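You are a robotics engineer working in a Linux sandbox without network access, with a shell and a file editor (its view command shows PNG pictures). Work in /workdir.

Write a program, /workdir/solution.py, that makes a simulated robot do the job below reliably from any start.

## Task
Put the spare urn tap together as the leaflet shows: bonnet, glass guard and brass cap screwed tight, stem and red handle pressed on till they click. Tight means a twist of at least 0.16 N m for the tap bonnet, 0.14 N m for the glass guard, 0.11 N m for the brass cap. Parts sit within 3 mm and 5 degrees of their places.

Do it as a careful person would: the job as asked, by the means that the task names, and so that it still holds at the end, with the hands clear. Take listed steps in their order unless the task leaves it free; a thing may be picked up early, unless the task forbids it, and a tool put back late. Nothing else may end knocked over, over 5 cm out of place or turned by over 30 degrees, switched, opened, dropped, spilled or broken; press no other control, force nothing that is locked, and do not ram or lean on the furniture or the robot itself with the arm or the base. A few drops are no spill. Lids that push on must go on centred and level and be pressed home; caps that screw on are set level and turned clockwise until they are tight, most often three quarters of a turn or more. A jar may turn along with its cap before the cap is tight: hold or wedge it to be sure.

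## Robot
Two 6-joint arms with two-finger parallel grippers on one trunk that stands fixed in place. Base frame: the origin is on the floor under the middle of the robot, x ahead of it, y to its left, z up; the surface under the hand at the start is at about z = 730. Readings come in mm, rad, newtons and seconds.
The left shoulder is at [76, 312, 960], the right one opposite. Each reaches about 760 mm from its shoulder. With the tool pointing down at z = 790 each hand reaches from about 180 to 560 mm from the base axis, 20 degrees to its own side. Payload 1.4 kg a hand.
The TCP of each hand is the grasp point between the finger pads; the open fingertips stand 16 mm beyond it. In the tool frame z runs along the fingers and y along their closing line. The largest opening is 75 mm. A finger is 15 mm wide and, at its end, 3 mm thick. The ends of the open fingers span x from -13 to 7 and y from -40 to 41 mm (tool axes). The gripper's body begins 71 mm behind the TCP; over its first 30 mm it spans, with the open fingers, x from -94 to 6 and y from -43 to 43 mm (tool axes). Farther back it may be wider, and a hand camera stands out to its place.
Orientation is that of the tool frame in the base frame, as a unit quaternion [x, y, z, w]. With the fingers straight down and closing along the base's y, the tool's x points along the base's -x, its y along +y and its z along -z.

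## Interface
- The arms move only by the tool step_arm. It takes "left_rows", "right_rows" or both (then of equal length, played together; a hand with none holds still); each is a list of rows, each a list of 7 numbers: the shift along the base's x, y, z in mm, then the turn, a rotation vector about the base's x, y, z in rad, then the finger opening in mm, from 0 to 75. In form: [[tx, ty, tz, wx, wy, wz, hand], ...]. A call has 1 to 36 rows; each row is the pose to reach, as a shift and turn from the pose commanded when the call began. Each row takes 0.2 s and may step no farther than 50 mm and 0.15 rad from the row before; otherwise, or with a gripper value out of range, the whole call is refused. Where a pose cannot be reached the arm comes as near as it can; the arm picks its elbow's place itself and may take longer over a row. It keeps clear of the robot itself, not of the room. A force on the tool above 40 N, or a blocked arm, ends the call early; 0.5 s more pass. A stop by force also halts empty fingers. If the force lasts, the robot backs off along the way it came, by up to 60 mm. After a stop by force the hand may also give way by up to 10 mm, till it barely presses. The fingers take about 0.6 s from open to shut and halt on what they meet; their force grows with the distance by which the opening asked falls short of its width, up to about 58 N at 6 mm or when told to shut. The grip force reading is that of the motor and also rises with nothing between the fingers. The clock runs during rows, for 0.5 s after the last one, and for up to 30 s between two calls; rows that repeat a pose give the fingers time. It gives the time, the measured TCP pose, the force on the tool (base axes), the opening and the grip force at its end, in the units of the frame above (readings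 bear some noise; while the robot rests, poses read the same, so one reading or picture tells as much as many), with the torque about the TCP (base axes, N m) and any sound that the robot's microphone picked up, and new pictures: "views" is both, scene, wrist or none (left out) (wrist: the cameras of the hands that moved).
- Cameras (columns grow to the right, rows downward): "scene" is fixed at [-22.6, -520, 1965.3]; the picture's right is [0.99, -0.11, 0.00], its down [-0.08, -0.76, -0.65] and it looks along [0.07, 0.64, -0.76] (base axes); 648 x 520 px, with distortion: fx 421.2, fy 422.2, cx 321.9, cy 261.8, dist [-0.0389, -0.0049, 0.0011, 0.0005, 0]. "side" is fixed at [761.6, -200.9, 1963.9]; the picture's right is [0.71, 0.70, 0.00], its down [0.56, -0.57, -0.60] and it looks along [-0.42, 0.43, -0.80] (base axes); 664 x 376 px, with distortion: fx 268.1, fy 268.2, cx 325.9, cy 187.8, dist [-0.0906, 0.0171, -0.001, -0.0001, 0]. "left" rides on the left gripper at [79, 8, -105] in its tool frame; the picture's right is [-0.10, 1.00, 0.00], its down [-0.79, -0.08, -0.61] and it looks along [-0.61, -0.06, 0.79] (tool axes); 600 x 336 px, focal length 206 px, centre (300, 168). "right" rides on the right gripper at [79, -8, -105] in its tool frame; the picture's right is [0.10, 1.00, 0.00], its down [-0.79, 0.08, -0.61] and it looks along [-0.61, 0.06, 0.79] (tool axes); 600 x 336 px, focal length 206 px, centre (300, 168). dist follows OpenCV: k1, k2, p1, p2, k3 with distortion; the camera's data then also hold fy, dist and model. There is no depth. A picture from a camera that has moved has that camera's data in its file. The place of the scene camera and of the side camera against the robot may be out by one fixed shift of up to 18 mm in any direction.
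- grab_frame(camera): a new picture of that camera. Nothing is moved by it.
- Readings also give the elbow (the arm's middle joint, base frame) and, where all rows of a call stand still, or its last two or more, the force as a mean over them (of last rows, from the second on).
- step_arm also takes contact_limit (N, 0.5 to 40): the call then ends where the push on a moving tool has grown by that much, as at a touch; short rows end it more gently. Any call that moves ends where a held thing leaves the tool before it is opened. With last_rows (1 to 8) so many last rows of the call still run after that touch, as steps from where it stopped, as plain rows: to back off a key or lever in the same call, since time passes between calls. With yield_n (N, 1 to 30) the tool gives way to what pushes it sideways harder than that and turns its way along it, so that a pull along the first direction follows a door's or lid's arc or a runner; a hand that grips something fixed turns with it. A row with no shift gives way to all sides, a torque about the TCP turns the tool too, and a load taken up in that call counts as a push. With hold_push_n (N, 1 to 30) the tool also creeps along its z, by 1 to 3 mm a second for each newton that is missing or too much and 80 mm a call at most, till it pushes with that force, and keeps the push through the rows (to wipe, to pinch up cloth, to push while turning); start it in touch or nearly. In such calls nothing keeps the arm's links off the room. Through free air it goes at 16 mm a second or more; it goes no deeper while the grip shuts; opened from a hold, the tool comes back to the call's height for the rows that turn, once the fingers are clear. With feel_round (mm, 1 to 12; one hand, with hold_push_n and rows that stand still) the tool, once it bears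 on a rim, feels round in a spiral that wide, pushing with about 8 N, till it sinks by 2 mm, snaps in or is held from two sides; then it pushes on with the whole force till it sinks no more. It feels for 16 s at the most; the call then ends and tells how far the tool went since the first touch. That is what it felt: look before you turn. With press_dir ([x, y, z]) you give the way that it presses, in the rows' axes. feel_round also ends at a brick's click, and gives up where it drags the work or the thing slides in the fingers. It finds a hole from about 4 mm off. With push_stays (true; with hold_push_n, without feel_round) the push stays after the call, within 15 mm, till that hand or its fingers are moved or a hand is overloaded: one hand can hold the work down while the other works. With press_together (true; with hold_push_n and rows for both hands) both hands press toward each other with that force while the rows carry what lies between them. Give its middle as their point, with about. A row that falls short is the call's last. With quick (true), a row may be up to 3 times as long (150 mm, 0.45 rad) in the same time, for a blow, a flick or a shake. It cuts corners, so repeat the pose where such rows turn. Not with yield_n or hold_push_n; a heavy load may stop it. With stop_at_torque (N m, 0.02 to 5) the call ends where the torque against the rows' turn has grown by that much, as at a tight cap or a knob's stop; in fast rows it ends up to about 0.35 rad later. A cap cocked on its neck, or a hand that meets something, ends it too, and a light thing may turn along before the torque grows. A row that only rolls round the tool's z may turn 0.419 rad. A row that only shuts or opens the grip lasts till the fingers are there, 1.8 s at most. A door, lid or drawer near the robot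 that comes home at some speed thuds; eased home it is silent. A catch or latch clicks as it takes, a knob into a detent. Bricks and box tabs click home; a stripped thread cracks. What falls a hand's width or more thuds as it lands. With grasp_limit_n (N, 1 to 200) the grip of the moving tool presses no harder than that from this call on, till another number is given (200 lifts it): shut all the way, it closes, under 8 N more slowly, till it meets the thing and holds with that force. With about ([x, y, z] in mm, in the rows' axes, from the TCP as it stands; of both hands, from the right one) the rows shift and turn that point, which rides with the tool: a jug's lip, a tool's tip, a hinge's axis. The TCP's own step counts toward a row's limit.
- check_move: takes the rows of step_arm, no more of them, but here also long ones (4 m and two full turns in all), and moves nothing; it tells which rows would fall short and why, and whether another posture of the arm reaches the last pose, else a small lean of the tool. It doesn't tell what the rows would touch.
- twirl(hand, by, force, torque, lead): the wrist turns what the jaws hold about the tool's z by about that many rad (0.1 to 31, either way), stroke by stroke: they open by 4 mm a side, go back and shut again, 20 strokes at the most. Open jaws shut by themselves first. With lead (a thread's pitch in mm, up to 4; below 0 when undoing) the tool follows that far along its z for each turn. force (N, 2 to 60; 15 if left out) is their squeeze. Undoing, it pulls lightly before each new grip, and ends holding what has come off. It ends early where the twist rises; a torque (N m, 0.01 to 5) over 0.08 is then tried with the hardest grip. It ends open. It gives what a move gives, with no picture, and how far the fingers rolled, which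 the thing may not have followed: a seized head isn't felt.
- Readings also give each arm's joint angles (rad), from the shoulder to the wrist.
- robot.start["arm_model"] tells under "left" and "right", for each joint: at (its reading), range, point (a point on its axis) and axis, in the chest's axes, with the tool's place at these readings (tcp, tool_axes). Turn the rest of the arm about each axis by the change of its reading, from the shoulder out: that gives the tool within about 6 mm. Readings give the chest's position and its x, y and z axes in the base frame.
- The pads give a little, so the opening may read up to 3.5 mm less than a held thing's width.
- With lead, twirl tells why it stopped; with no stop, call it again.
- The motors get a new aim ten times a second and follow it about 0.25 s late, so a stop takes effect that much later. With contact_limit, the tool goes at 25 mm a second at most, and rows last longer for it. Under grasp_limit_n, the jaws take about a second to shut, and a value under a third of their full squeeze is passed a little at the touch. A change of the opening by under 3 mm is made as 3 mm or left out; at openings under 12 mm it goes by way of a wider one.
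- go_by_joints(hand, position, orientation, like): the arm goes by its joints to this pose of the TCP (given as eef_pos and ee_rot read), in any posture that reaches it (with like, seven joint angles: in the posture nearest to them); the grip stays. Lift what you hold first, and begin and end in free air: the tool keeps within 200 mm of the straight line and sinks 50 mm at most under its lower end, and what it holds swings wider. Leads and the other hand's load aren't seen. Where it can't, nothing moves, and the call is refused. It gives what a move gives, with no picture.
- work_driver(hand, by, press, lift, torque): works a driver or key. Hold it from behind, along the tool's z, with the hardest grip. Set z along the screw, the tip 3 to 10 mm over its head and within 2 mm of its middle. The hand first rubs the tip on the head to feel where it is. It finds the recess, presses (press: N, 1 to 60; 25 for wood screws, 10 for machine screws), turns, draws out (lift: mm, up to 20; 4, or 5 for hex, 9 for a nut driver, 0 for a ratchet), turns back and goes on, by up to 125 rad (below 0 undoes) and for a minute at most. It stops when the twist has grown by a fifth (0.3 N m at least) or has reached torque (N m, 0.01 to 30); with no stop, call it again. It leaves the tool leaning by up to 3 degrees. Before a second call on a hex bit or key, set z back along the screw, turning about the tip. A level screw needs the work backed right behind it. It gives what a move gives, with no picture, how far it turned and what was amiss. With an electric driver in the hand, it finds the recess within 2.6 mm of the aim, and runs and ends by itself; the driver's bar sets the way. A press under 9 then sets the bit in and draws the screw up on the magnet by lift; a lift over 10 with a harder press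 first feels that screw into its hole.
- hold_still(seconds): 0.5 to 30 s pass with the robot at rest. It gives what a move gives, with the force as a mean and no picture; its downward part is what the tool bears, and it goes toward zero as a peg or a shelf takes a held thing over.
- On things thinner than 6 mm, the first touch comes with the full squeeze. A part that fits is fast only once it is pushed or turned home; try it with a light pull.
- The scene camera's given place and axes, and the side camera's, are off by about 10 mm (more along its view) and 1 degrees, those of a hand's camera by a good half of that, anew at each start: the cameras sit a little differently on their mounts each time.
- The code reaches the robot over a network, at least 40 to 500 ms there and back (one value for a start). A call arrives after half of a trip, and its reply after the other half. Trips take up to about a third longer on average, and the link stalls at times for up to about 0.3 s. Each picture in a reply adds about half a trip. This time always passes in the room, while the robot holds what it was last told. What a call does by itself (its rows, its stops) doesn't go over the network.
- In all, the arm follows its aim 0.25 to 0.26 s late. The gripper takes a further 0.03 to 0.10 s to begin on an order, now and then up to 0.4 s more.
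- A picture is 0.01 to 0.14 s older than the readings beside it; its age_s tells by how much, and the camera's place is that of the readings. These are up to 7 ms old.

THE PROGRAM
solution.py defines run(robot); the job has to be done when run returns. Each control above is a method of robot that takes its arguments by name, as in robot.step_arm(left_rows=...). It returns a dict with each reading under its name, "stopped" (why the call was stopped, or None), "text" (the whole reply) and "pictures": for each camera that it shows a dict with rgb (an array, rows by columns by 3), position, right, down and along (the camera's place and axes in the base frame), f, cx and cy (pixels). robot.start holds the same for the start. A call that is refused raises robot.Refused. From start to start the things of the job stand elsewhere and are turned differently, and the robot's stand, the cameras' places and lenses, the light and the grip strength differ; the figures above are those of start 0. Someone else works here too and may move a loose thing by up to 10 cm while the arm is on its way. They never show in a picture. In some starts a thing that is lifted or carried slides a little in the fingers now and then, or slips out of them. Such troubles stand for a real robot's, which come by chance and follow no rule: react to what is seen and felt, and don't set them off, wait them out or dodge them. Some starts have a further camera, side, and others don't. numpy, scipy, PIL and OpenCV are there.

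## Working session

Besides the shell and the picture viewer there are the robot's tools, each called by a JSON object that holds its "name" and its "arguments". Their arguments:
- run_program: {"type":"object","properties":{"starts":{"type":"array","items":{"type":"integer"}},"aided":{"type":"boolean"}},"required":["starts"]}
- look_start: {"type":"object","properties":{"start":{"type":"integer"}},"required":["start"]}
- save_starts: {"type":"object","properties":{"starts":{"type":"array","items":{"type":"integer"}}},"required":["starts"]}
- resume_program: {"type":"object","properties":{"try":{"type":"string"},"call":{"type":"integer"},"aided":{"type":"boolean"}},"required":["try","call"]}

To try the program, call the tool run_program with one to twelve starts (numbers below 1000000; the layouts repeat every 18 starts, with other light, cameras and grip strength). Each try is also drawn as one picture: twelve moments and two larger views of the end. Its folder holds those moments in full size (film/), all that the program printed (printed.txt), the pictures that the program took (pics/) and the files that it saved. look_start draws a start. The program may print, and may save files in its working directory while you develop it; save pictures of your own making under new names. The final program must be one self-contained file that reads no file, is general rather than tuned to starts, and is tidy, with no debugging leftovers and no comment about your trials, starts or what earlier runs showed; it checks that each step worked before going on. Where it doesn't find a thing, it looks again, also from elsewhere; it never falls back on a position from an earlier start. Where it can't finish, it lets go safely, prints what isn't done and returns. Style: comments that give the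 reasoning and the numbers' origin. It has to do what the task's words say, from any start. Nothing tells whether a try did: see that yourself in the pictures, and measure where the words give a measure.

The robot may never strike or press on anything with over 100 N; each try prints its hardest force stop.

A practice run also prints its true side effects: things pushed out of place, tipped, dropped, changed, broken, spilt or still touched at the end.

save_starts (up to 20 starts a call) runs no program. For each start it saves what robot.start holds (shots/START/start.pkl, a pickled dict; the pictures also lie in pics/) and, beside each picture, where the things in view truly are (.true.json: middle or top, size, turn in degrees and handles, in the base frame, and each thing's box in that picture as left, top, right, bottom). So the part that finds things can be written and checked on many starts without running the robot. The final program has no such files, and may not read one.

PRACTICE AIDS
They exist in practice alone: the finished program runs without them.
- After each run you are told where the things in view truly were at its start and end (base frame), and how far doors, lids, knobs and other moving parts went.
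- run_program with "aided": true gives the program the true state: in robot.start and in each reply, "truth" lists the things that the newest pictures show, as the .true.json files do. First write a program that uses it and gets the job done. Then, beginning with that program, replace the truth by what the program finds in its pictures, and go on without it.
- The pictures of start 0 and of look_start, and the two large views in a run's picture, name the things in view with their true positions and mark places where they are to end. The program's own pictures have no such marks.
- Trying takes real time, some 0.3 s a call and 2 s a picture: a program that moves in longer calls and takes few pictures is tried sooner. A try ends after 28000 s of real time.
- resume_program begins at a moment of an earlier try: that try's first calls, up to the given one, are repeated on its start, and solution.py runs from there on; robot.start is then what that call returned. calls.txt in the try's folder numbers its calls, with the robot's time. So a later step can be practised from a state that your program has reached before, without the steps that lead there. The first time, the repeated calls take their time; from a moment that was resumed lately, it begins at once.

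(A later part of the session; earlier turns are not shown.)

```bash
cd /workdir && cat src/h_plan.py src/i_find.py
```

```text
# ----------------------------------------------------------------------------------------------
# The steps of the leaflet, and the choice of how to hold each part
# ----------------------------------------------------------------------------------------------
class Step:
    """How one part is fitted. Heights are in mm above the table.

    neck is the axis that it goes on, and home the height of its middle once it is fitted. gates
    are the tight places on its way down, as (what it meets, that thing's point, the height on
    the part's own axis that meets it). grips are the heights on its axis where it can be held,
    each with a cost. finish is "drop", "click" or "screw"."""

    def __init__(self, name, neck, home, gates, grips, squeeze, finish, tight=0.0):
        self.name, self.neck, self.home, self.gates = name, neck, home, gates
        self.grips, self.squeeze, self.finish, self.tight = grips, squeeze, finish, tight


STEPS = [
    Step("seat", TAP_NECK, 80, [("stand", TAP_NECK, -10)], {9: 0, 6: 0.5, -2: 2}, 12, "drop"),
    Step("stem", TAP_NECK, 105, [("seat", 14.1 * Z, -28.1)],
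         {1: 0, 10: 0, 20: 0.3, -9: 0.3}, 40, "click"),
    Step("spring", TAP_NECK, 105, [("stem", 28.1 * Z, -7.9)], {4: 0, 6: 0.3}, 10, "drop"),
    Step("bonnet", TAP_NECK, 98, [("stem", 28.1 * Z, 15), ("stand", TAP_NECK, -19.9)],
         {-7: 0, 17: 1}, 25, "screw", 0.16),
    Step("handle", TAP_NECK, 147, [("stem", 28.1 * Z, -27.9)], {5: 0, 16: 0.3, -5: 0.3}, 40,
         "click"),
    Step("bush", GLASS_NECK, 91, [("stand", GLASS_NECK, -6.8)], {6: 0, -2: 2}, 10, "drop"),
    Step("tube", GLASS_NECK, 132, [("bush", 6.8 * Z, -45)], {15: 0, 30: 0.2, 0: 0.3}, 15, "drop"),
    Step("guard", GLASS_NECK, 130, [("tube", 45 * Z, -48.3), ("stand", GLASS_NECK, -48.3)],
         {5: 0, 20: 0.3, 33: 0.8}, 35, "screw", 0.14),
    Step("cap", GLASS_NECK, 176, [("guard", 48.3 * Z, -8)], {3: 0, -2: 2}, 25, "screw", 0.11)]
HOMES = {"stand": 0, **{step.name: step.home for step in STEPS}}
SPINS = np.array([pose(axes=turn(a * Z)) for a in np.arange(0, 360, 10) * DEG])
LEANS = np.array([pose(axes=facing(azimuth * DEG, tilt * DEG))
                  for azimuth in range(-90, 91, 45) for tilt in range(-45, 55, 5)])
FREE_PLACES = np.array([(300, y, TABLE) for y in (0, 170, -170, 300, -300)])  # before the boards
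REGRASP = 3.0  # the cost of setting a part down and taking it anew


def backed(T, share=1.0):
    """A pose on the way by which the fingers come to a part and leave it: back and up."""
    T = T.copy()
    T[..., :3, 3] += share * (30 * Z - 20 * T[..., :3, 2])
    return T


class Grasp:
    """A way to hold a part. held is the part's pose in the tool's frame, but for its spin."""

    def __init__(self, arm, held, width, cost=0.0):
        self.arm, self.held, self.width, self.cost = arm, held, width, cost
        self.opening = width + 8
        # Pads and rubber give, and a part that is met at a slant turns.
        self.least = 0.7 * width - 1 if abs(held[1, 2]) < 0.2 else 4

    @classmethod
    def all(cls, arms, step):
        """The pads close across the part's axis, whose lower end leans from the fingers' way
        toward the camera. The deeper the part lies between the pads, the safer it is."""
        skin, grasps = PARTS[step.name].skin, []
        for height, cost in step.grips.items():
            for spin in SPINS[:10:9] if step.name == "handle" else SPINS[:1]:
                width = np.ptp(skin[abs(skin[:, 2] - height) < 5] @ spin[1, :3])
                hand = bulk(round(width))
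                for lean, depth in product(np.arange(-172.5, 180, 7.5), (8, 11, 13.5)):
                    held = pose((-1.5, 0, depth), turn((lean + 180) * DEG * Y)) @ pose(
                        -height * Z) @ spin
                    # A wider section must stay clear, even if the grip is 2 mm off.
                    if min(hand.distance(carry(held, skin + off * Z)).min() for off in (-2, 2)) > -1:
                        grasps += [cls(arm, held, width, cost + (depth - 8) / 8) for arm in arms]
        return grasps

    @classmethod
    def askew(cls, arms, shape):
        """Grasps that meet a part at a slant or on its ends, to fetch it where no other fits."""
        grasps = []
        for lean, skew in product(np.arange(-177, 180, 4), range(-75, 91, 15)):
            held = pose((-1.5, 0, 13), turn(skew * DEG * Z) @ turn(lean * DEG * Y))
            points = carry(held, shape.skin)
            points = points[(abs(points[:, 0] + 4) < 12) & (points[:, 2] < 17)]
            width = 2 * abs(points[:, 1]).max()
            if width < 62 and bulk(round(width)).distance(carry(held, shape.skin)).min() > -1:
                cost = 4 * abs(np.sin(2 * skew * DEG))
                grasps += [cls(arm, held, width, cost) for arm in arms]
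        return grasps

    def tools(self, P, spins=SPINS):
        """The tool's poses with the part at P (one pose or a stack), for each spin."""
        return P[..., None, :, :] @ spins @ inv(self.held)

    def strain(self, tools):
        """The cost of tool poses by the joints, the table and the robot's own body alone."""
        chain = self.arm.chain
        q = chain.solve(tools)
        room = chain.room(q)
        corners = bulk(round(self.opening)).hull @ tools[..., :3, :3].swapaxes(-1, -2)
        corners += tools[..., None, :3, 3]
        low = np.minimum(corners[..., 2].min(-1) - TABLE, off_beam(corners) - 10)
        cost = 0.2 / np.maximum(room, 0.01) + 0.5 * q[..., 4] ** 2 + 0.1 * q[..., 5] ** 2
        return np.where((room > 0.08) & (low > 0.5), cost, np.inf)

    def crowding(self, T, things):
        """The cost of the hand's nearness to things, at T and on its way there, and of a joint's
        nearness to its end once the errors of the readings are allowed for."""
        cost = 20 * max(0, 0.05 - self.arm.room(T))
        for at in (T, backed(T, 0.3), backed(T)):
            for thing in things:
                gap = self.arm.clearance(at, self.opening, [thing], floor=0)
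                if thing.shape in BOARDS:  # the fingertips may come close to what a part lies on
                    gap = min(gap + 3.5, 2 + self.arm.clearance(
                        at, self.opening, [thing], floor=0, above=TABLE + BOARD_TOP + 2))
                if thing.holder is not None and norm((thing.place - T[:3, 3])[:2]) > 35:
                    gap -= 6  # the other neck's parts are near the hand's top, which strays more
                if gap < (-4 if thing.name in PARTS and thing.holder is None else 2):
                    return np.inf
                cost = max(cost, max(0, 6 - gap) ** 2 / 8)
        return cost

    def best(self, poses, things, spins=SPINS, limit=np.inf):
        """The cheapest spin for holding the part at all these poses: its cost, and the tool's
        pose at the last of them."""
        tools = self.tools(np.array(poses), spins)
        strain = self.strain(np.concatenate([tools, backed(tools[-1:])])).max(0)
        best = np.inf, None
        for k in np.argsort(strain):
            if strain[k] >= min(limit, best[0]):
                break
            cost = strain[k] + self.crowding(tools[-1, k], things)
            if cost < best[0]:
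                best = cost, tools[-1, k]
        return best


class Plan:
    """How a part gets from where it lies to its place: in one grasp, or by way of the table.

    The necks are far out, so the hand must lean forward there by 30 degrees or more. A part that
    can't be taken in such a grasp is first laid on the free table, turned to suit."""

    def __init__(self, bench, step):
        self.bench, self.step, self.part = bench, step, bench.parts[step.name]
        self.things = bench.obstacles(self.part)
        self.grasps = Grasp.all(bench.arms, step)
        self.spins = SPINS[::18] if step.name == "handle" else SPINS
        self.places = [place for place in FREE_PLACES if all(
            thing.shape.distance(carry(inv(thing.T), [place]))[0] > 60 for thing in self.things)]
        self.rests = self.free_rests()
        own = np.array([grasp.cost for grasp in self.grasps])[:, None]
        self.rest_costs = np.array([grasp.strain(grasp.tools(self.rests, self.spins)).min(1)
                                    for grasp in self.grasps]) + own
        self.final = np.array([self.fitting(grasp)[0] for grasp in self.grasps])
        self.to_go = self.final
        for _ in range(3):
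            self.worth = REGRASP + (self.rest_costs + self.to_go[:, None]).min(0)
            self.to_go = np.minimum(self.final, (self.rest_costs + self.worth).min(1))

    def free_rests(self):
        """Poses in which the part can be left on the free table in front of the boards."""
        corners = self.part.shape.corners
        ways = [turn(a * Z) @ turn(np.pi / 2 * Y) @ turn(np.pi / 2 * Z)
                for a in np.arange(0, 360, 30) * DEG]
        if np.ptp(corners[:, 2]) < 1.5 * np.ptp(corners[:, 0]):
            ways.append(np.eye(3))
        return np.array([pose(place - (corners @ R[2]).min() * Z, R) for R in ways
                         for place in self.places])

    def at_height(self, height):
        return self.bench.stand.T @ pose([*self.step.neck[:2], height])

    def lowest(self, grasp):
        """The height of the part's middle when it is home or the fingers are on the neck."""
        if self.step.finish == "screw":  # it goes over its neck
            return self.step.home
        tips = carry(inv(grasp.held), gripper(round(grasp.width)).corners)
        tips = tips[norm(tips[:, :2], axis=1) < 30]
        return max(self.step.home, self.step.neck[2] + 2 - tips[:, 2].min())

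    def fitting(self, grasp):
        """The cost of fitting the part in this grasp, and the tool's pose at the end of it."""
        lean = angle(-grasp.held[:3, 2], Z)
        if lean > 100 * DEG or abs(grasp.held[1, 2]) > 0.5:
            return np.inf, None
        thing, point, meets = self.step.gates[-1]
        depth = HOMES[thing] + point[2] - meets - self.lowest(grasp)
        if depth < 2:  # it would be let go before it is in
            return np.inf, None
        thing, point, _ = self.step.gates[0]
        top = HOMES[thing] + point[2] - self.part.shape.corners[:, 2].min()
        cost, T = grasp.best([self.at_height(top + 20), self.at_height(self.lowest(grasp))],
                             self.things, self.spins)
        return cost + lean ** 2 + 2 / depth, T

    def take(self, to_lay=False):
        """The grasp to take the part in, and the tool's pose for it."""
        best = self.cheapest(
            self.grasps, (self.rest_costs + self.worth).min(1) if to_lay else self.to_go)
        if best[1] is None:
            grasps = self.grasps + Grasp.askew(self.bench.arms, self.part.shape)
            best = self.cheapest(grasps, np.array([self.tip_out(grasp)[0] for grasp in grasps]))
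        if best[1] is None:
            raise Trouble(f"no hand can take the {self.part.name} where it lies")
        return best[1:]

    def cheapest(self, grasps, to_go):
        """The least cost of taking the part and going on, with that grasp and the tool's pose."""
        poses = np.array([shifted(self.part.T, 35 * Z), self.part.T])
        bounds = to_go + [grasp.cost + grasp.strain(grasp.tools(poses, self.spins)).max(0).min()
                          for grasp in grasps]
        best = np.inf, None, None
        for k in np.argsort(bounds):
            if bounds[k] >= best[0]:
                break
            grasp, rest = grasps[k], to_go[k] + grasps[k].cost
            cost, T = grasp.best(poses, self.things, self.spins, best[0] - rest)
            if cost + rest < best[0]:
                best = cost + rest, grasp, T
        return best

    def leave(self, grasp):
        """The cost of going on by way of the table, and the tool's pose for setting down."""
        best = np.inf, None
        for k in np.argsort(self.worth):
            cost, T = grasp.best([self.rests[k]], self.things, self.spins, best[0] - self.worth[k])
            if cost + self.worth[k] < best[0]:
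                best = cost + self.worth[k], T
        return best if best[1] is not None else (30.0, self.tip_out(grasp)[1])

    def tip_out(self, grasp):
        """The cost, and the tool's pose, of letting the part topple onto the table if it can't be
        laid flat in this grasp. It should fall little, and not end upside down."""
        tools = np.array([pose(place, turn(grasp.arm.azimuth(place) * Z)) for place in self.places])
        tools = (tools[:, None] @ LEANS).reshape(-1, 4, 4)
        corners = np.vstack([bulk(round(grasp.opening)).hull,
                             carry(grasp.held, self.part.shape.hull)])
        tools[:, 2, 3] += 1 - (tools[:, 2, :3] @ corners.T).min(1)
        parts = tools @ grasp.held
        costs = grasp.strain(tools) + (parts[:, 2, 3] - TABLE) / 3 + 40 * np.maximum(
            0, -parts[:, 2, 2] - 0.15)
        return costs.min(), tools[costs.argmin()]

    def upright(self, P):
        """The grasps from above or from the side of the part as it stands at P, and the tool's
        poses and their strain for each spin."""
        for grasp in self.grasps:
            if grasp.held[2, 2] < -0.2:
                tools = grasp.tools(P, self.spins)
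                yield grasp, tools, grasp.strain(np.array([tools, backed(tools)])).max(0)

    def pushing(self):
        """The grasp, and the tool's pose, in which a push strains the soft wrist least."""
        # The pads square the handle up best by its flat faces, hence the cost of the width.
        choices = [(grasp.cost + cost + grasp.width / 5
                    + grasp.arm.chain.leverage(T, self.part.place) / 20, grasp, T)
                   for grasp, tools, strain in self.upright(self.part.T)
                   for T, cost in zip(tools, strain) if cost < np.inf]
        best = np.inf, None, None
        for cost, grasp, T in sorted(choices, key=lambda choice: choice[0]):
            if cost < best[0]:
                best = min(best, (cost + grasp.crowding(T, self.things), grasp, T),
                           key=lambda choice: choice[0])
        if best[1] is None:
            raise Trouble(f"no hand can press on the {self.part.name}")
        return best[1:]

    def turning(self):
        """The grasp that allows the longest stroke, and the tool's poses along it, clockwise."""
        def longest(costs):
            runs = [list(takewhile(lambda k: costs[k] < 4, range(first, first - 12, -1)))
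                    for first in range(len(costs))]
            run = min(runs, key=lambda run: sum(costs[k] / 6 - 1 for k in run))
            return sum(costs[k] / 6 - 1 for k in run), run

        choices = [(longest(strain)[0] + 2 * grasp.cost, grasp, tools, strain)
                   for grasp, tools, strain in self.upright(self.at_height(self.step.home - 2))]
        best = 0, None, []
        for bound, grasp, tools, strain in sorted(choices, key=lambda choice: choice[0])[:40]:
            if bound < best[0] - 0.5:
                cost, run = longest([cost + grasp.crowding(T, self.things) if cost < 4 else cost
                                     for T, cost in zip(tools, strain)])
                best = min(best, (cost + 2 * grasp.cost, grasp, tools[run]),
                           key=lambda choice: choice[0])
        if len(best[2]) < 3:
            raise Trouble(f"no hand can turn the {self.part.name}")
        return best[1:]
# ----------------------------------------------------------------------------------------------
# Finding the stand and the parts
# ----------------------------------------------------------------------------------------------
def home(arm):
    return pose([270, arm.sign * 380, 930], facing(0))


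def park(arm):
    if norm(twist_to(arm.T, home(arm))[:3]) > 40:
        arm.travel(home(arm))


def make_room(arm):
    """Sends the other arm home, unless it holds a part."""
    other = arm.bench.other(arm)
    if not other.load:
        try:
            park(other)
        except Blocked:
            park(arm)
            park(other)


def go(arm, T, opening=None):
    make_room(arm)
    arm.travel(T, opening)


def go_to_see(arm, points, merit, ignored):
    """Takes the hand's camera to where it sees these points well; False if it can't."""
    make_room(arm)
    for T in islice(arm.bench.vantages(arm, points, merit, ignored), 0, 20, 4):
        with suppress(Blocked):
            arm.travel(T)
            return True
    return False


def peek(arm, point, distance, azimuth, tilt):
    """A look at a point, from farther off or leaning more than asked where that is needed."""
    bench = arm.bench
    tools = (bench.viewpoint(arm, np.array(point), distance + back, azimuth * DEG,
                             (tilt + more) * DEG)
             for back in range(0, 100, 15) for more in range(0, 45, 5))
    for T in tools:
        if arm.room(T) > 0.1 and arm.clearance(T, arm.opening, bench.obstacles()) > 25:
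            go(arm, T)
            break
    return bench.look(arm)


def survey(bench):
    """Finds the fixtures, and then the parts, in a round of pictures by each hand."""
    for arm in bench.arms:
        arm.play(arm.sweep(arm.aim, home(arm)))
        for opening in (75, 20):
            arm.grip(opening)
            bench.calibrate(arm)
        arm.grip(0)
    for arm, board in zip(bench.arms, bench.boards):
        for x, y in ((540, 110), (540, 240), (480, 20), (600, 180)):
            if not (board.known and bench.stand.known):
                view = peek(arm, (x, arm.sign * y, TABLE), 400, -arm.sign * 15, 15)
                if not board.known:
                    bench.find_fixture(view, board, (480, arm.sign * 220), (230, 280))
                if not bench.stand.known:
                    bench.find_fixture(view, bench.stand, *bench.AREA)
        if not (board.known and bench.stand.known):
            raise Trouble("the stand or a board is not in sight")
        arm.travel(home(arm))
    # The tube stands tall in its cup, and is hard to see from afar.
    bench.parts["tube"].put(bench.boards[1].T @ pose(TUBE_CUP + 45 * Z), spread(1, 2))
    views = sum((tour(arm, board) for arm, board in zip(bench.arms, bench.boards)), [])
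    # What is easy to tell goes first, so that it isn't taken for something else.
    for name in ("handle", "bush", "cap", "bonnet", "seat", "stem", "guard", "tube", "spring"):
        part = bench.parts[name]
        fits = scan(bench, part, views)
        part.leads = [fit.T[:3, 3] for fit in fits]
        if fits and fits[0].support > 0.3 and not part.known:
            part.put(fits[0].T, spread(2, 5))


def find_stand(bench):
    """Seeks the stand from high up, after it has moved."""
    for arm in sorted(bench.arms, key=lambda arm: len(arm.load)):
        for distance, azimuth, tilt in ((400, 15, 15), (300, 35, 15)):
            view = peek(arm, bench.stand.place, distance, -arm.sign * azimuth, tilt)
            if not bench.misses or bench.find_fixture(view, bench.stand, *bench.AREA):
                bench.misses = 0
                return
    raise Trouble("the stand is not in sight")


def scan(bench, part, views):
    """Fits of a part anywhere on the table. Much looks like chrome, so more spots are tried."""
    return bench.search(part, views, count=7 if part.shape.materials == ["chrome"] else 3)


def tour(arm, board):
    """Pictures of a board, of the table around it and of the stand's near side."""
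    side, stand = arm.sign, arm.bench.stand
    views = [peek(arm, board.place + [x, side * y, 0], 230, side * azimuth, 5 + x / 5)
             for x, y, azimuth in ((60, 50, 20), (-60, 50, 15), (-60, -50, -15), (60, -50, -15),
                                   (0, 0, 0))]
    views.append(peek(arm, stand.place + 20 * Z, 300, -side * 35, 15))
    views.append(peek(arm, stand.place + 40 * Z, 240, -side * 50, 40))
    arm.travel(home(arm))
    return views


def close_look(bench, part, middle, earlier, axis=None):
    """A picture of a place from near by: on a line of sight well apart from earlier ones, or
    else along an axis. A list of it, which is empty if no hand can get there."""
    reach = min(part.shape.radius, 25)
    points = middle + box((-reach, reach), (-reach, reach), (5,))

    def merit(sights):
        steep = np.exp(-((sights[:, 2] + 0.75) / 0.3) ** 2)  # some 50 degrees down
        apart = np.prod([ramp(1 - sights @ unit(middle - view.T[:3, 3]), -0.02, 0.35)
                         for view in earlier], axis=0)
        return steep * apart if axis is None else (sights @ axis) ** 4 * apart ** 0.3

    for arm in sorted(bench.arms, key=lambda arm: norm(arm.chain.base - middle)):
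        if go_to_see(arm, points, merit, [part]):
            return [bench.look(arm)]
    return []


def plainness(part):
    """The share of a part's outline that shows as edges in near views, at the least. Glass and
    mirroring metal show little of theirs, but a spring's is all small streaks."""
    return {"tube": 0.12, "guard": 0.28, "seat": 0.33, "stem": 0.38}.get(part.name, 0.44)


def identify(bench, part, views, middle):
    """Puts the part where near views show it. Returns by how much that pose beats the best one
    with the ends the other way round, or None if the views don't show the part."""
    fits = bench.search(part, views, middle[:2], (40, 40))
    if not fits or fits[0].support < plainness(part):
        return None
    if part.name in ("spring", "tube"):  # their two ends are alike
        T, lead = fits[0].T @ (FLIP if fits[0].T[2, 2] < 0 else np.eye(4)), np.inf
    else:
        fits = [fit for fit in fits if fit.support > 0.55 * fits[0].support]
        costs = -2 * np.array([fit.support for fit in fits])
        for view in views:
            poses = [fit.poses.get(view, fit.T) for fit in fits]
            costs += misfits(part.shape, poses, view)
            if part.name == "seat":
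                costs += [hole_misfit(part.shape, T, view) for T in poses]
        T = fits[np.argmin(costs)].T
        reversed_ = np.array([fit.T[:3, 2] @ T[:3, 2] < 0 for fit in fits])
        lead = costs[reversed_].min(initial=np.inf) - costs.min()
    part.put(T, spread(2, 5))
    for view in views:
        bench.sight(view, part, 0.6 * plainness(part))
    return lead


def follow(bench, part, leads):
    """Looks closely at one place after another, and around each, till the part is found."""
    tried = []
    while leads and len(tried) < 5:
        middle, views = leads.pop(0), []
        if any(norm(middle - place) < 20 for place in tried):
            continue
        tried.append(middle)
        for _ in range(2):
            views += close_look(bench, part, middle, views)
        lead = identify(bench, part, views, middle)
        for _ in range(2):
            if lead is not None and lead < 1:  # too close to call: look at one of its ends
                views += close_look(bench, part, part.place, views, part.T[:3, 2])
                lead = identify(bench, part, views, middle)
        if lead is not None:
            return True
        part.known = False
        leads = [fit.T[:3, 3] for fit in bench.search(part, views, middle[:2], (150, 150), 5)[:1]
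                 if fit.support > 0.7 * plainness(part)] + leads
    return False


def locate(bench, part):
    """Makes sure of where a loose part is and which way round; if need be, by a new search of
    each half of the table."""
    leads, part.leads = [part.place] * part.known + part.leads, []
    last = leads[0][1] if leads else 0
    if follow(bench, part, leads):
        return
    for arm, board in sorted(zip(bench.arms, bench.boards), key=lambda pair: -pair[0].sign * last):
        views = tour(arm, board) + [
            peek(arm, (x, arm.sign * y, TABLE), 250, arm.sign * azimuth, tilt)
            for x, y, azimuth, tilt in ((560, 420, 10, 10), (330, 380, 0, 0), (320, 200, -25, 0),
                                        (340, 20, -50, 0), (630, 60, -25, 25))]
        if follow(bench, part, [fit.T[:3, 3] for fit in scan(bench, part, views)]):
            return
    raise Trouble(f"the {part.name} is not in sight")
```

```bash
cd /workdir && cat src/j_handle.py src/k_fit.py src/l_finish.py src/m_job.py src/z_main.py
```

```text
# ----------------------------------------------------------------------------------------------
# Taking and laying down parts
# ----------------------------------------------------------------------------------------------
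def slack(arm, shift, rotation):
    """The doubt of a part between the pads, which leave it free only in their own plane."""
    return spread([shift, 0.1, shift], rotation * np.array([0.15, 1, 0.15]), arm.T[:3, :3])


def see_held(bench, view, part):
    """Fits a held part, also as it would be if it had swung between the pads."""
    tool = part.holder.T
    starts = [turned_about(part.T, tool[:3, 3] + 10 * tool[:3, 2], turn(a * DEG * tool[:3, 1]))
              for a in (0, -9, 9)]
    return bench.sight(view, part, 0.6 * plainness(part), starts)


def clasp(part, grasp, squeeze):
    """Shuts the fingers on a part."""
    arm = grasp.arm
    arm.grip(0, squeeze)
    if not grasp.least < arm.opening < grasp.width + 2.5:
        let_go(arm)
        raise Trouble(f"the fingers missed the {part.name}")


def let_go(arm):
    """Opens the hand and draws it back."""
    for part in arm.load:
        part.put(part.T, spread(1, 2))
    arm.grip(arm.opening + 9)
    arm.slide(backed(arm.T), step=10)


def reach_for(bench, part, grasp, T):
    """Brings the open fingers round a part, looking again and again, as it may be moved."""
    arm, planned, loose = grasp.arm, part.T, part.holder is None

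    def goal(share):
        R = swing(planned[:3, 2], part.T[:3, 2]) @ T[:3, :3]
        return backed(pose(part.place - R @ grasp.held[:3, 3], R), share)

    def seen():
        part.loosen(spread(0.5, 1) if loose else spread(0.1, 0.3))
        view = bench.look(arm)
        if not loose:
            bench.mind_stand()
        if bench.sight(view, part, 0.55 * plainness(part)).good or not loose:
            return True
        # It may have rolled; and with no fixture in sight, the hand may be a centimetre off.
        part.loosen(spread([5, 5, 2], 3))
        starts = [shifted(part.T, shift) for shift in box((-9, 0, 9), (-9, 0, 9), (0,))]
        return bench.sight(view, part, 0.8 * plainness(part), starts).good

    go(arm, goal(1), grasp.opening)
    there = seen()
    if there:
        arm.slide(goal(0.45), step=10)
        there = seen()
    if not there:
        arm.slide(goal(1), step=10)
        raise Trouble(f"the {part.name} is not where it was")
    arm.glide(goal(0.12), step=5)
    seen()
    # A thin part that lies is held best with the fingertips right down on what it lies on.
    deeper = 2 * (abs(part.T[2, 2]) < 0.7 and grasp.width < 18)
    if not arm.glide(shifted(goal(0), -deeper * Z), step=2.5):
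        arm.relax()  # pressing would drag the board along


def take(bench, part, grasp, T, squeeze):
    arm = grasp.arm
    reach_for(bench, part, grasp, T)
    clasp(part, grasp, squeeze)
    held = inv(arm.T) @ part.T  # the pads square it up and centre it
    square = [0, 1, 0] if abs(held[1, 2]) > 0.9 else [1, 0, 1]
    held[:3, :3] = swing(held[:3, 2], held[:3, 2] * square) @ held[:3, :3]
    held[1, 3] = 0
    part.put(arm.T @ held, slack(arm, 1, 3), arm)
    arm.slide(shifted(arm.T, 35 * Z), step=8)
    inspect(bench, part)


def inspect(bench, part):
    """Looks at how the part sits in the hand."""
    part.loosen(slack(part.holder, 1, 3))
    see_held(bench, bench.look(part.holder), part)


def lay(bench, part, T):
    """Sets the part down on the table."""
    arm = part.holder
    go(arm, shifted(T, 20 * Z))
    inspect(bench, part)
    above = carry(part.T, part.shape.corners)[:, 2].min() - TABLE
    if not arm.glide(shifted(arm.T, -(above + 1.5) * Z), step=4):
        arm.relax()
    let_go(arm)
# ----------------------------------------------------------------------------------------------
# Fitting a part
# ----------------------------------------------------------------------------------------------
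# Tries, in mm along and across the own camera's line of sight, along which it judges worst. The
# tightest gate, the bush's, takes a part from about half a millimetre off.
PECKS = [(0, 0), (0, 0), (0.9, 0), (-0.9, 0), (0, 0.9), (0, -0.9), (1.8, 0), (-1.8, 0), (0, 1.7),
         (0, -1.7), (2.8, 0), (-2.8, 0)]
PITCH, THREAD = 2.0, 6.0  # mm that the threads lead in a turn, and in all


class Stuck(Trouble):
    """A part does not go on in the way that it is held."""


class Fitting:
    """Brings a part that is in the hand down onto its neck, with both hands' cameras watching."""

    def __init__(self, plan, grasp, T):
        self.plan, self.bench, self.step, self.part = plan, plan.bench, plan.step, plan.part
        self.grasp, self.arm, self.axes = grasp, grasp.arm, T[:3, :3]
        self.observer = None

    @property
    def height(self):
        return self.part.place[2] - self.bench.stand.place[2]

    def gate(self, number):
        """A gate's place, and the height of the part's middle as it gets there."""
        name, point, meets = self.step.gates[number]
        place = carry(self.bench.thing(name).T, point)
        return place, place[2] - self.bench.stand.place[2] - meets

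    def tool(self, height, over):
        """The tool's pose with the part upright at this height, over that point."""
        held = self.part.local
        R = swing(self.axes @ held[:3, 2], self.bench.stand.T[:3, 2]) @ self.axes
        return pose([*over[:2], self.bench.stand.place[2] + height] - R @ held[:3, 3], R)

    def post_observer(self, place):
        """The hand's own camera can't tell distance well; the other one looks from the side."""
        bench, other = self.bench, self.bench.other(self.arm)
        own = unit((place - self.arm.camera.place) * [1, 1, 0])
        points = place + lathe([(-3, 8), (10, 8), (20, 8)], sides=4)

        def merit(sights):
            return abs(np.cross(own, sights)[:, 2]) * np.exp(-((sights[:, 2] + 0.45) / 0.5) ** 2)

        other.grip(0)
        if go_to_see(other, points, merit, [bench.thing(gate[0]) for gate in self.step.gates]):
            self.observer = other

    def watch(self, shift=0.5):
        bench, part = self.bench, self.part
        part.loosen(slack(self.arm, shift, 2 * shift))
        for arm in filter(None, (self.observer, self.arm)):
            view = bench.look(arm)
            for name, _, _ in self.step.gates:
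                if name in PARTS:
                    bench.sight(view, bench.parts[name], 0.7 * plainness(bench.parts[name]))
            see_held(bench, view, part)
        bench.mind_stand()

    def above(self, gap):
        """The tool's pose with the part's lower end this high over the first gate."""
        place, _ = self.gate(0)
        top = place[2] - self.bench.stand.place[2] - self.part.shape.corners[:, 2].min()
        return self.tool(top + gap, place)

    def approach(self):
        go(self.arm, self.above(20))
        inspect(self.bench, self.part)
        self.arm.slide(self.above(10))
        self.post_observer(self.gate(0)[0])
        self.watch(2)

    def descend(self, place, meets, until):
        """Goes down through a gate. A few newtons slide a part into the chamfer; much more than
        half the squeeze would turn it between the pads."""
        arm, push = self.arm, min(6, 0.45 * self.step.squeeze)
        if arm.glide(self.tool(meets + 1, place)):
            arm.settle(self.tool(self.height, place))
        if arm.sink(self.tool(max(until, meets - 3), place), 2, push):
            arm.sink(shifted(arm.T, (until - self.height) * Z), 3, push)
        arm.relax()

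    def enter(self, number, rest, beyond):
        """Passes a gate, after which the part is to come to rest at that height; it is pushed a
        little beyond. If it comes to stand on the rim, it is lifted and tried a little beside."""
        arm = self.arm
        for along, across in PECKS:
            place, meets = self.gate(number)
            arm.glide(self.tool(meets + 3, place), touch=np.inf if self.height < meets else TOUCH)
            self.watch()
            place, meets = self.gate(number)
            sight = unit((place - arm.camera.place) * [1, 1, 0])
            self.descend(place + along * sight + across * np.cross(Z, sight), meets, rest - beyond)
            self.watch()
            if self.height < meets - min(5, 0.6 * (meets - rest)) and norm(
                    (self.part.place - self.gate(number)[0])[:2]) < 3:
                return
        raise Stuck(f"the {self.part.name} does not go into its place")

    def release(self):
        """Lets go; the part is then upright on its neck, and only its height is unsure."""
        bench, part = self.bench, self.part
        part.put(self.plan.at_height(self.height), spread([0.3, 0.3, 2], 1), bench.stand)
        let_go(self.arm)

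    def run(self):
        self.approach()
        last, finish = len(self.step.gates) - 1, self.step.finish
        try:
            for number in range(last):
                self.enter(number, self.gate(number + 1)[1] + 4, 0)
            self.enter(last, self.plan.lowest(self.grasp) + THREAD * (finish == "screw"),
                       {"drop": 0, "click": 2, "screw": THREAD}[finish])
        except Trouble:
            if self.part.holder is None:  # it has slipped out, maybe into its place
                self.release()
            else:  # it is drawn straight up and off
                rise = max(0, self.above(20)[2, 3] - self.arm.place[2])
                self.arm.glide(shifted(self.arm.T, rise * Z), step=5, touch=np.inf)
            raise
        self.release()
# ----------------------------------------------------------------------------------------------
# Pressing and screwing a part home, and checking it
# ----------------------------------------------------------------------------------------------
PUSH = 2.0  # N downward while screwing
EARLY = 35  # degrees into a stroke


def gauge(plan, anew=False, strict=1.0):
    """How far above its home a part on its neck is seen to be; None if it isn't seen there. With
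    anew, the cameras don't look from where they are."""
    bench, part, step = plan.bench, plan.part, plan.step
    heights = np.arange(step.home, max(part.place[2] - bench.stand.place[2], step.home) + 4, 4)
    points = carry(plan.at_height(step.home), lathe([(part.shape.corners[:, 2].max(), 8)], sides=8))
    least = strict * (0.3 if part.name == "spring" else 0.4)  # an empty neck gives up to 0.15

    def seen(arm):
        doubt = spread([0.3, 0.3, 3 + len(heights)], 1)
        part.put(plan.at_height(heights.mean()), doubt, bench.stand)
        return bench.sight(bench.look(arm), part, least, map(plan.at_height, heights)).good

    def merit(sights):
        return np.exp(-((sights[:, 2] + 0.55) / 0.3) ** 2)  # some 35 degrees down

    arms = sorted(bench.arms, key=lambda arm: norm(arm.camera.place - part.place))
    near = [arm for arm in arms if norm(arm.camera.place - part.place) < 240 and not anew]
    if any(map(seen, near)) or any(
            go_to_see(arm, points, merit, bench.parts.values()) and seen(arm) for arm in arms):
        return part.place[2] - bench.stand.place[2] - step.home
    return None


def regrip(plan, grasp, T, squeeze):
    """Takes hold of a part that is on its neck."""
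    reach_for(plan.bench, plan.part, grasp, T)
    clasp(plan.part, grasp, squeeze)
    plan.bench.stand.loosen(on_table(2, 3))  # what comes next may shift it


def press(plan):
    """Presses harder and harder, straight down, till the part is heard to snap on."""
    bench, part = plan.bench, plan.part
    grasp, T = plan.pushing()
    regrip(plan, grasp, T, 200)
    arm, snaps = grasp.arm, bench.snaps
    rest, point = arm.aim, arm.reading[:3, 3] + part.place - arm.place
    for force in range(5, 60, 4):
        reply = arm.play(line(arm.aim, arm.chain.pressing(rest, point, force), 5, 0.03))
        if bench.snaps > snaps or reply["stopped"] or arm.force[2] > 35:  # the arm stops at 40 N
            break
    if not reply["stopped"]:
        arm.play(line(arm.aim, rest, 8, 0.05))
    let_go(arm)
    if bench.snaps == snaps:
        raise Trouble(f"the {part.name} did not click")


def stroke(plan, grasp, span):
    """Turns the part in the hand clockwise by up to span degrees. Returns how far it went, and
    whether the part then resisted with its tight twist. Unless that was early in the stroke, the
    hand opens and goes back.

    The hand leans, so it goes round the part's axis on a cone. The grip is light enough to slip
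    at about 0.6 N m, before the stand would turn along."""
    arm, first, axis = grasp.arm, grasp.arm.T, plan.part.place
    lead = twist_to(arm.reading_at(first), arm.aim)

    def order(angle, push):
        T = turned_about(first, axis, turn(-angle * DEG * Z))
        aim = moved(arm.reading_at(T), lead)
        return arm.chain.pressing(aim, aim[:3, 3] + axis - T[:3, 3], push)

    def angle_now():
        return -turn_of(arm.T[:3, :3] @ first[:3, :3].T)[2] / DEG

    def twist_at(angle):
        """The torque on the hand about the part's axis; the wrist's friction adds up to 0.15."""
        arm.play(line(arm.aim, order(angle, PUSH), 10, 0.05))
        return arm.torque[2] + np.cross(arm.place - axis, arm.force)[2] / 1000

    arm.play([order(0, PUSH)])
    reply = arm.play([order(angle, PUSH) for angle in range(5, span + 1, 5)], stop_at_torque=0.25)
    at = angle_now()
    firm = reply["stopped"] and np.median(
        [twist_at(at + more) for more in (3, 6, 9)]) > plan.step.tight + 0.17
    end = angle_now()
    arm.play(line(arm.aim, order(end, 0), 10, 0.05))
    if not (firm and at < EARLY):
        arm.grip(grasp.opening)
        arm.play([order(angle, 0) for angle in np.linspace(end, 0, int(abs(end) / 6) + 2)[1:]])
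    return at, firm


def screw(plan):
    """Turns the part clockwise, stroke by stroke, till it is tight. A hand that meets something
    feels a twist too, so only one that comes early in a stroke counts."""
    bench, part, step = plan.bench, plan.part, plan.step
    grasp, tools = plan.turning()
    regrip(plan, grasp, tools[0], step.squeeze)
    arm, axes, span = grasp.arm, tools[0][:3, :3], 10 * (len(tools) - 1)
    stand, turned = bench.stand.T, 0
    for _ in range(60):
        at, firm = stroke(plan, grasp, span)
        if firm and at < EARLY:
            return let_go(arm)
        if firm:
            span = max(EARLY + 5, int(at) - 20)
        # The part has sunk, and the stand may have crept: the hand is centred anew.
        sunk = np.clip(part.local[2, 3] - step.home, 0, PITCH * max(0, at) / 360)
        part.local = shifted(part.local, -sunk * Z)
        part.loosen(spread([0, 0, 0.3], 0))
        bench.stand.loosen(on_table(1.5, 2))
        bench.look(bench.other(arm))  # the near camera sees too little of the stand
        bench.sight(bench.look(arm), part, 0.7 * plainness(part))
        drift, turned = twist_to(stand, bench.stand.T), turned + at
        if (bench.misses > 1 or norm(drift[:3]) > 12 or abs(drift[5]) > 8 * DEG
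                or turned > 360 * (THREAD / PITCH + 2)):
            break
        arm.glide(pose(part.place - axes @ grasp.held[:3, 3], axes), step=5, touch=np.inf)
        clasp(part, grasp, step.squeeze)
    let_go(arm)
    raise Trouble(f"the {part.name} is not tight yet")
# ----------------------------------------------------------------------------------------------
# The job
# ----------------------------------------------------------------------------------------------
def bring(bench, step, to_lay=False):
    """Takes the part, and either fits it or lays it where it can be taken in a better way."""
    part = bench.parts[step.name]
    if part.holder is None:
        locate(bench, part)
    plan = Plan(bench, step)
    if part.holder is None:
        take(bench, part, *plan.take(to_lay), step.squeeze)
    grasp = Grasp(part.holder, part.local, part.holder.opening + 1)
    (fit_cost, fit_pose), (lay_cost, lay_pose) = plan.fitting(grasp), plan.leave(grasp)
    if fit_cost < lay_cost + 1 and not to_lay:
        Fitting(plan, grasp, fit_pose).run()
    else:
        lay(bench, part, lay_pose)


def finish(bench, step):
    """Brings a part that is on its neck home, and checks that it is."""
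    plan = Plan(bench, step)
    part, high = plan.part, gauge(plan)
    if high is None:
        on_neck = part.T
        bench.lose(part)
        try:
            locate(bench, part)
        except Trouble:  # it is nowhere else, so a poorer sight of it on the neck will do
            part.put(on_neck, spread(1, 1), bench.stand)
            high = gauge(plan, strict=0.6)
    if high is None:
        if part.holder is not None:
            bench.lose(part)
        raise Trouble(f"the {step.name} is not on its neck")
    if step.finish == "click":
        press(plan)
    else:
        if step.finish == "screw":
            screw(plan)
            high = gauge(plan)
            if high is None:
                raise Trouble(f"the {step.name} is not seen on its neck")
        if high > 3 and (gauge(plan, anew=True) or 0) > 3:
            if step.finish == "drop":  # it is taken off, to be fitted anew
                take(bench, part, *plan.pushing(), step.squeeze)
            raise Trouble(f"the {step.name} sits {high:.0f} mm too high")
    part.put(shifted(part.T, (bench.stand.place[2] + step.home - part.place[2]) * Z),
             spread(0.4, 0.7), bench.stand)


def put_aside(bench, step):
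    """Moves a part off its board. The light board gives a little whenever a part is taken from
    it, and that is enough to set the guard rolling over its edge and off the table."""
    part = bench.parts[step.name]
    for _ in range(4):
        try:
            if part.holder is None and part.known and all(
                    board.shape.distance(carry(inv(board.T) @ part.T, part.shape.corners)).min() > 6
                    for board in bench.boards):
                return
            bring(bench, step, to_lay=True)
        except Trouble as trouble:
            print(f"Setback: {trouble}.")


def assemble(bench, step):
    part, setbacks, stuck = bench.parts[step.name], 0, False
    for _ in range(16):
        try:
            if bench.misses > 1:
                find_stand(bench)
            if part.holder is bench.stand:
                return finish(bench, step)
            bring(bench, step, to_lay=stuck and part.holder is not None)
            stuck = False
        except Trouble as trouble:
            print(f"Setback: {trouble}.")
            setbacks, stuck = setbacks + 1, stuck or isinstance(trouble, Stuck)
            if setbacks > 6:
                raise
    raise Trouble(f"the {step.name} could not be brought to its place")
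def clear_away(bench):
    """Lays down what a hand still holds, and takes both hands away from the work."""
    for arm in bench.arms:
        try:
            for part in arm.load:
                plan = Plan(bench, next(step for step in STEPS if step.name == part.name))
                lay(bench, part, plan.leave(Grasp(arm, part.local, arm.opening + 1))[1])
            go(arm, home(arm))
        except (Trouble, bench.robot.Refused) as trouble:
            print(f"While clearing away: {trouble}.")


def run(robot):
    bench, left = Bench(robot), list(STEPS)
    try:
        survey(bench)
        while left:
            if left[0].name == "bush":
                put_aside(bench, STEPS[7])
            assemble(bench, left[0])
            print(f"The {left.pop(0).name} is fitted.")
    except (Trouble, robot.Refused) as trouble:
        print(f"Giving up: {trouble}. Not fitted: {', '.join(step.name for step in left)}.")
    clear_away(bench)
```

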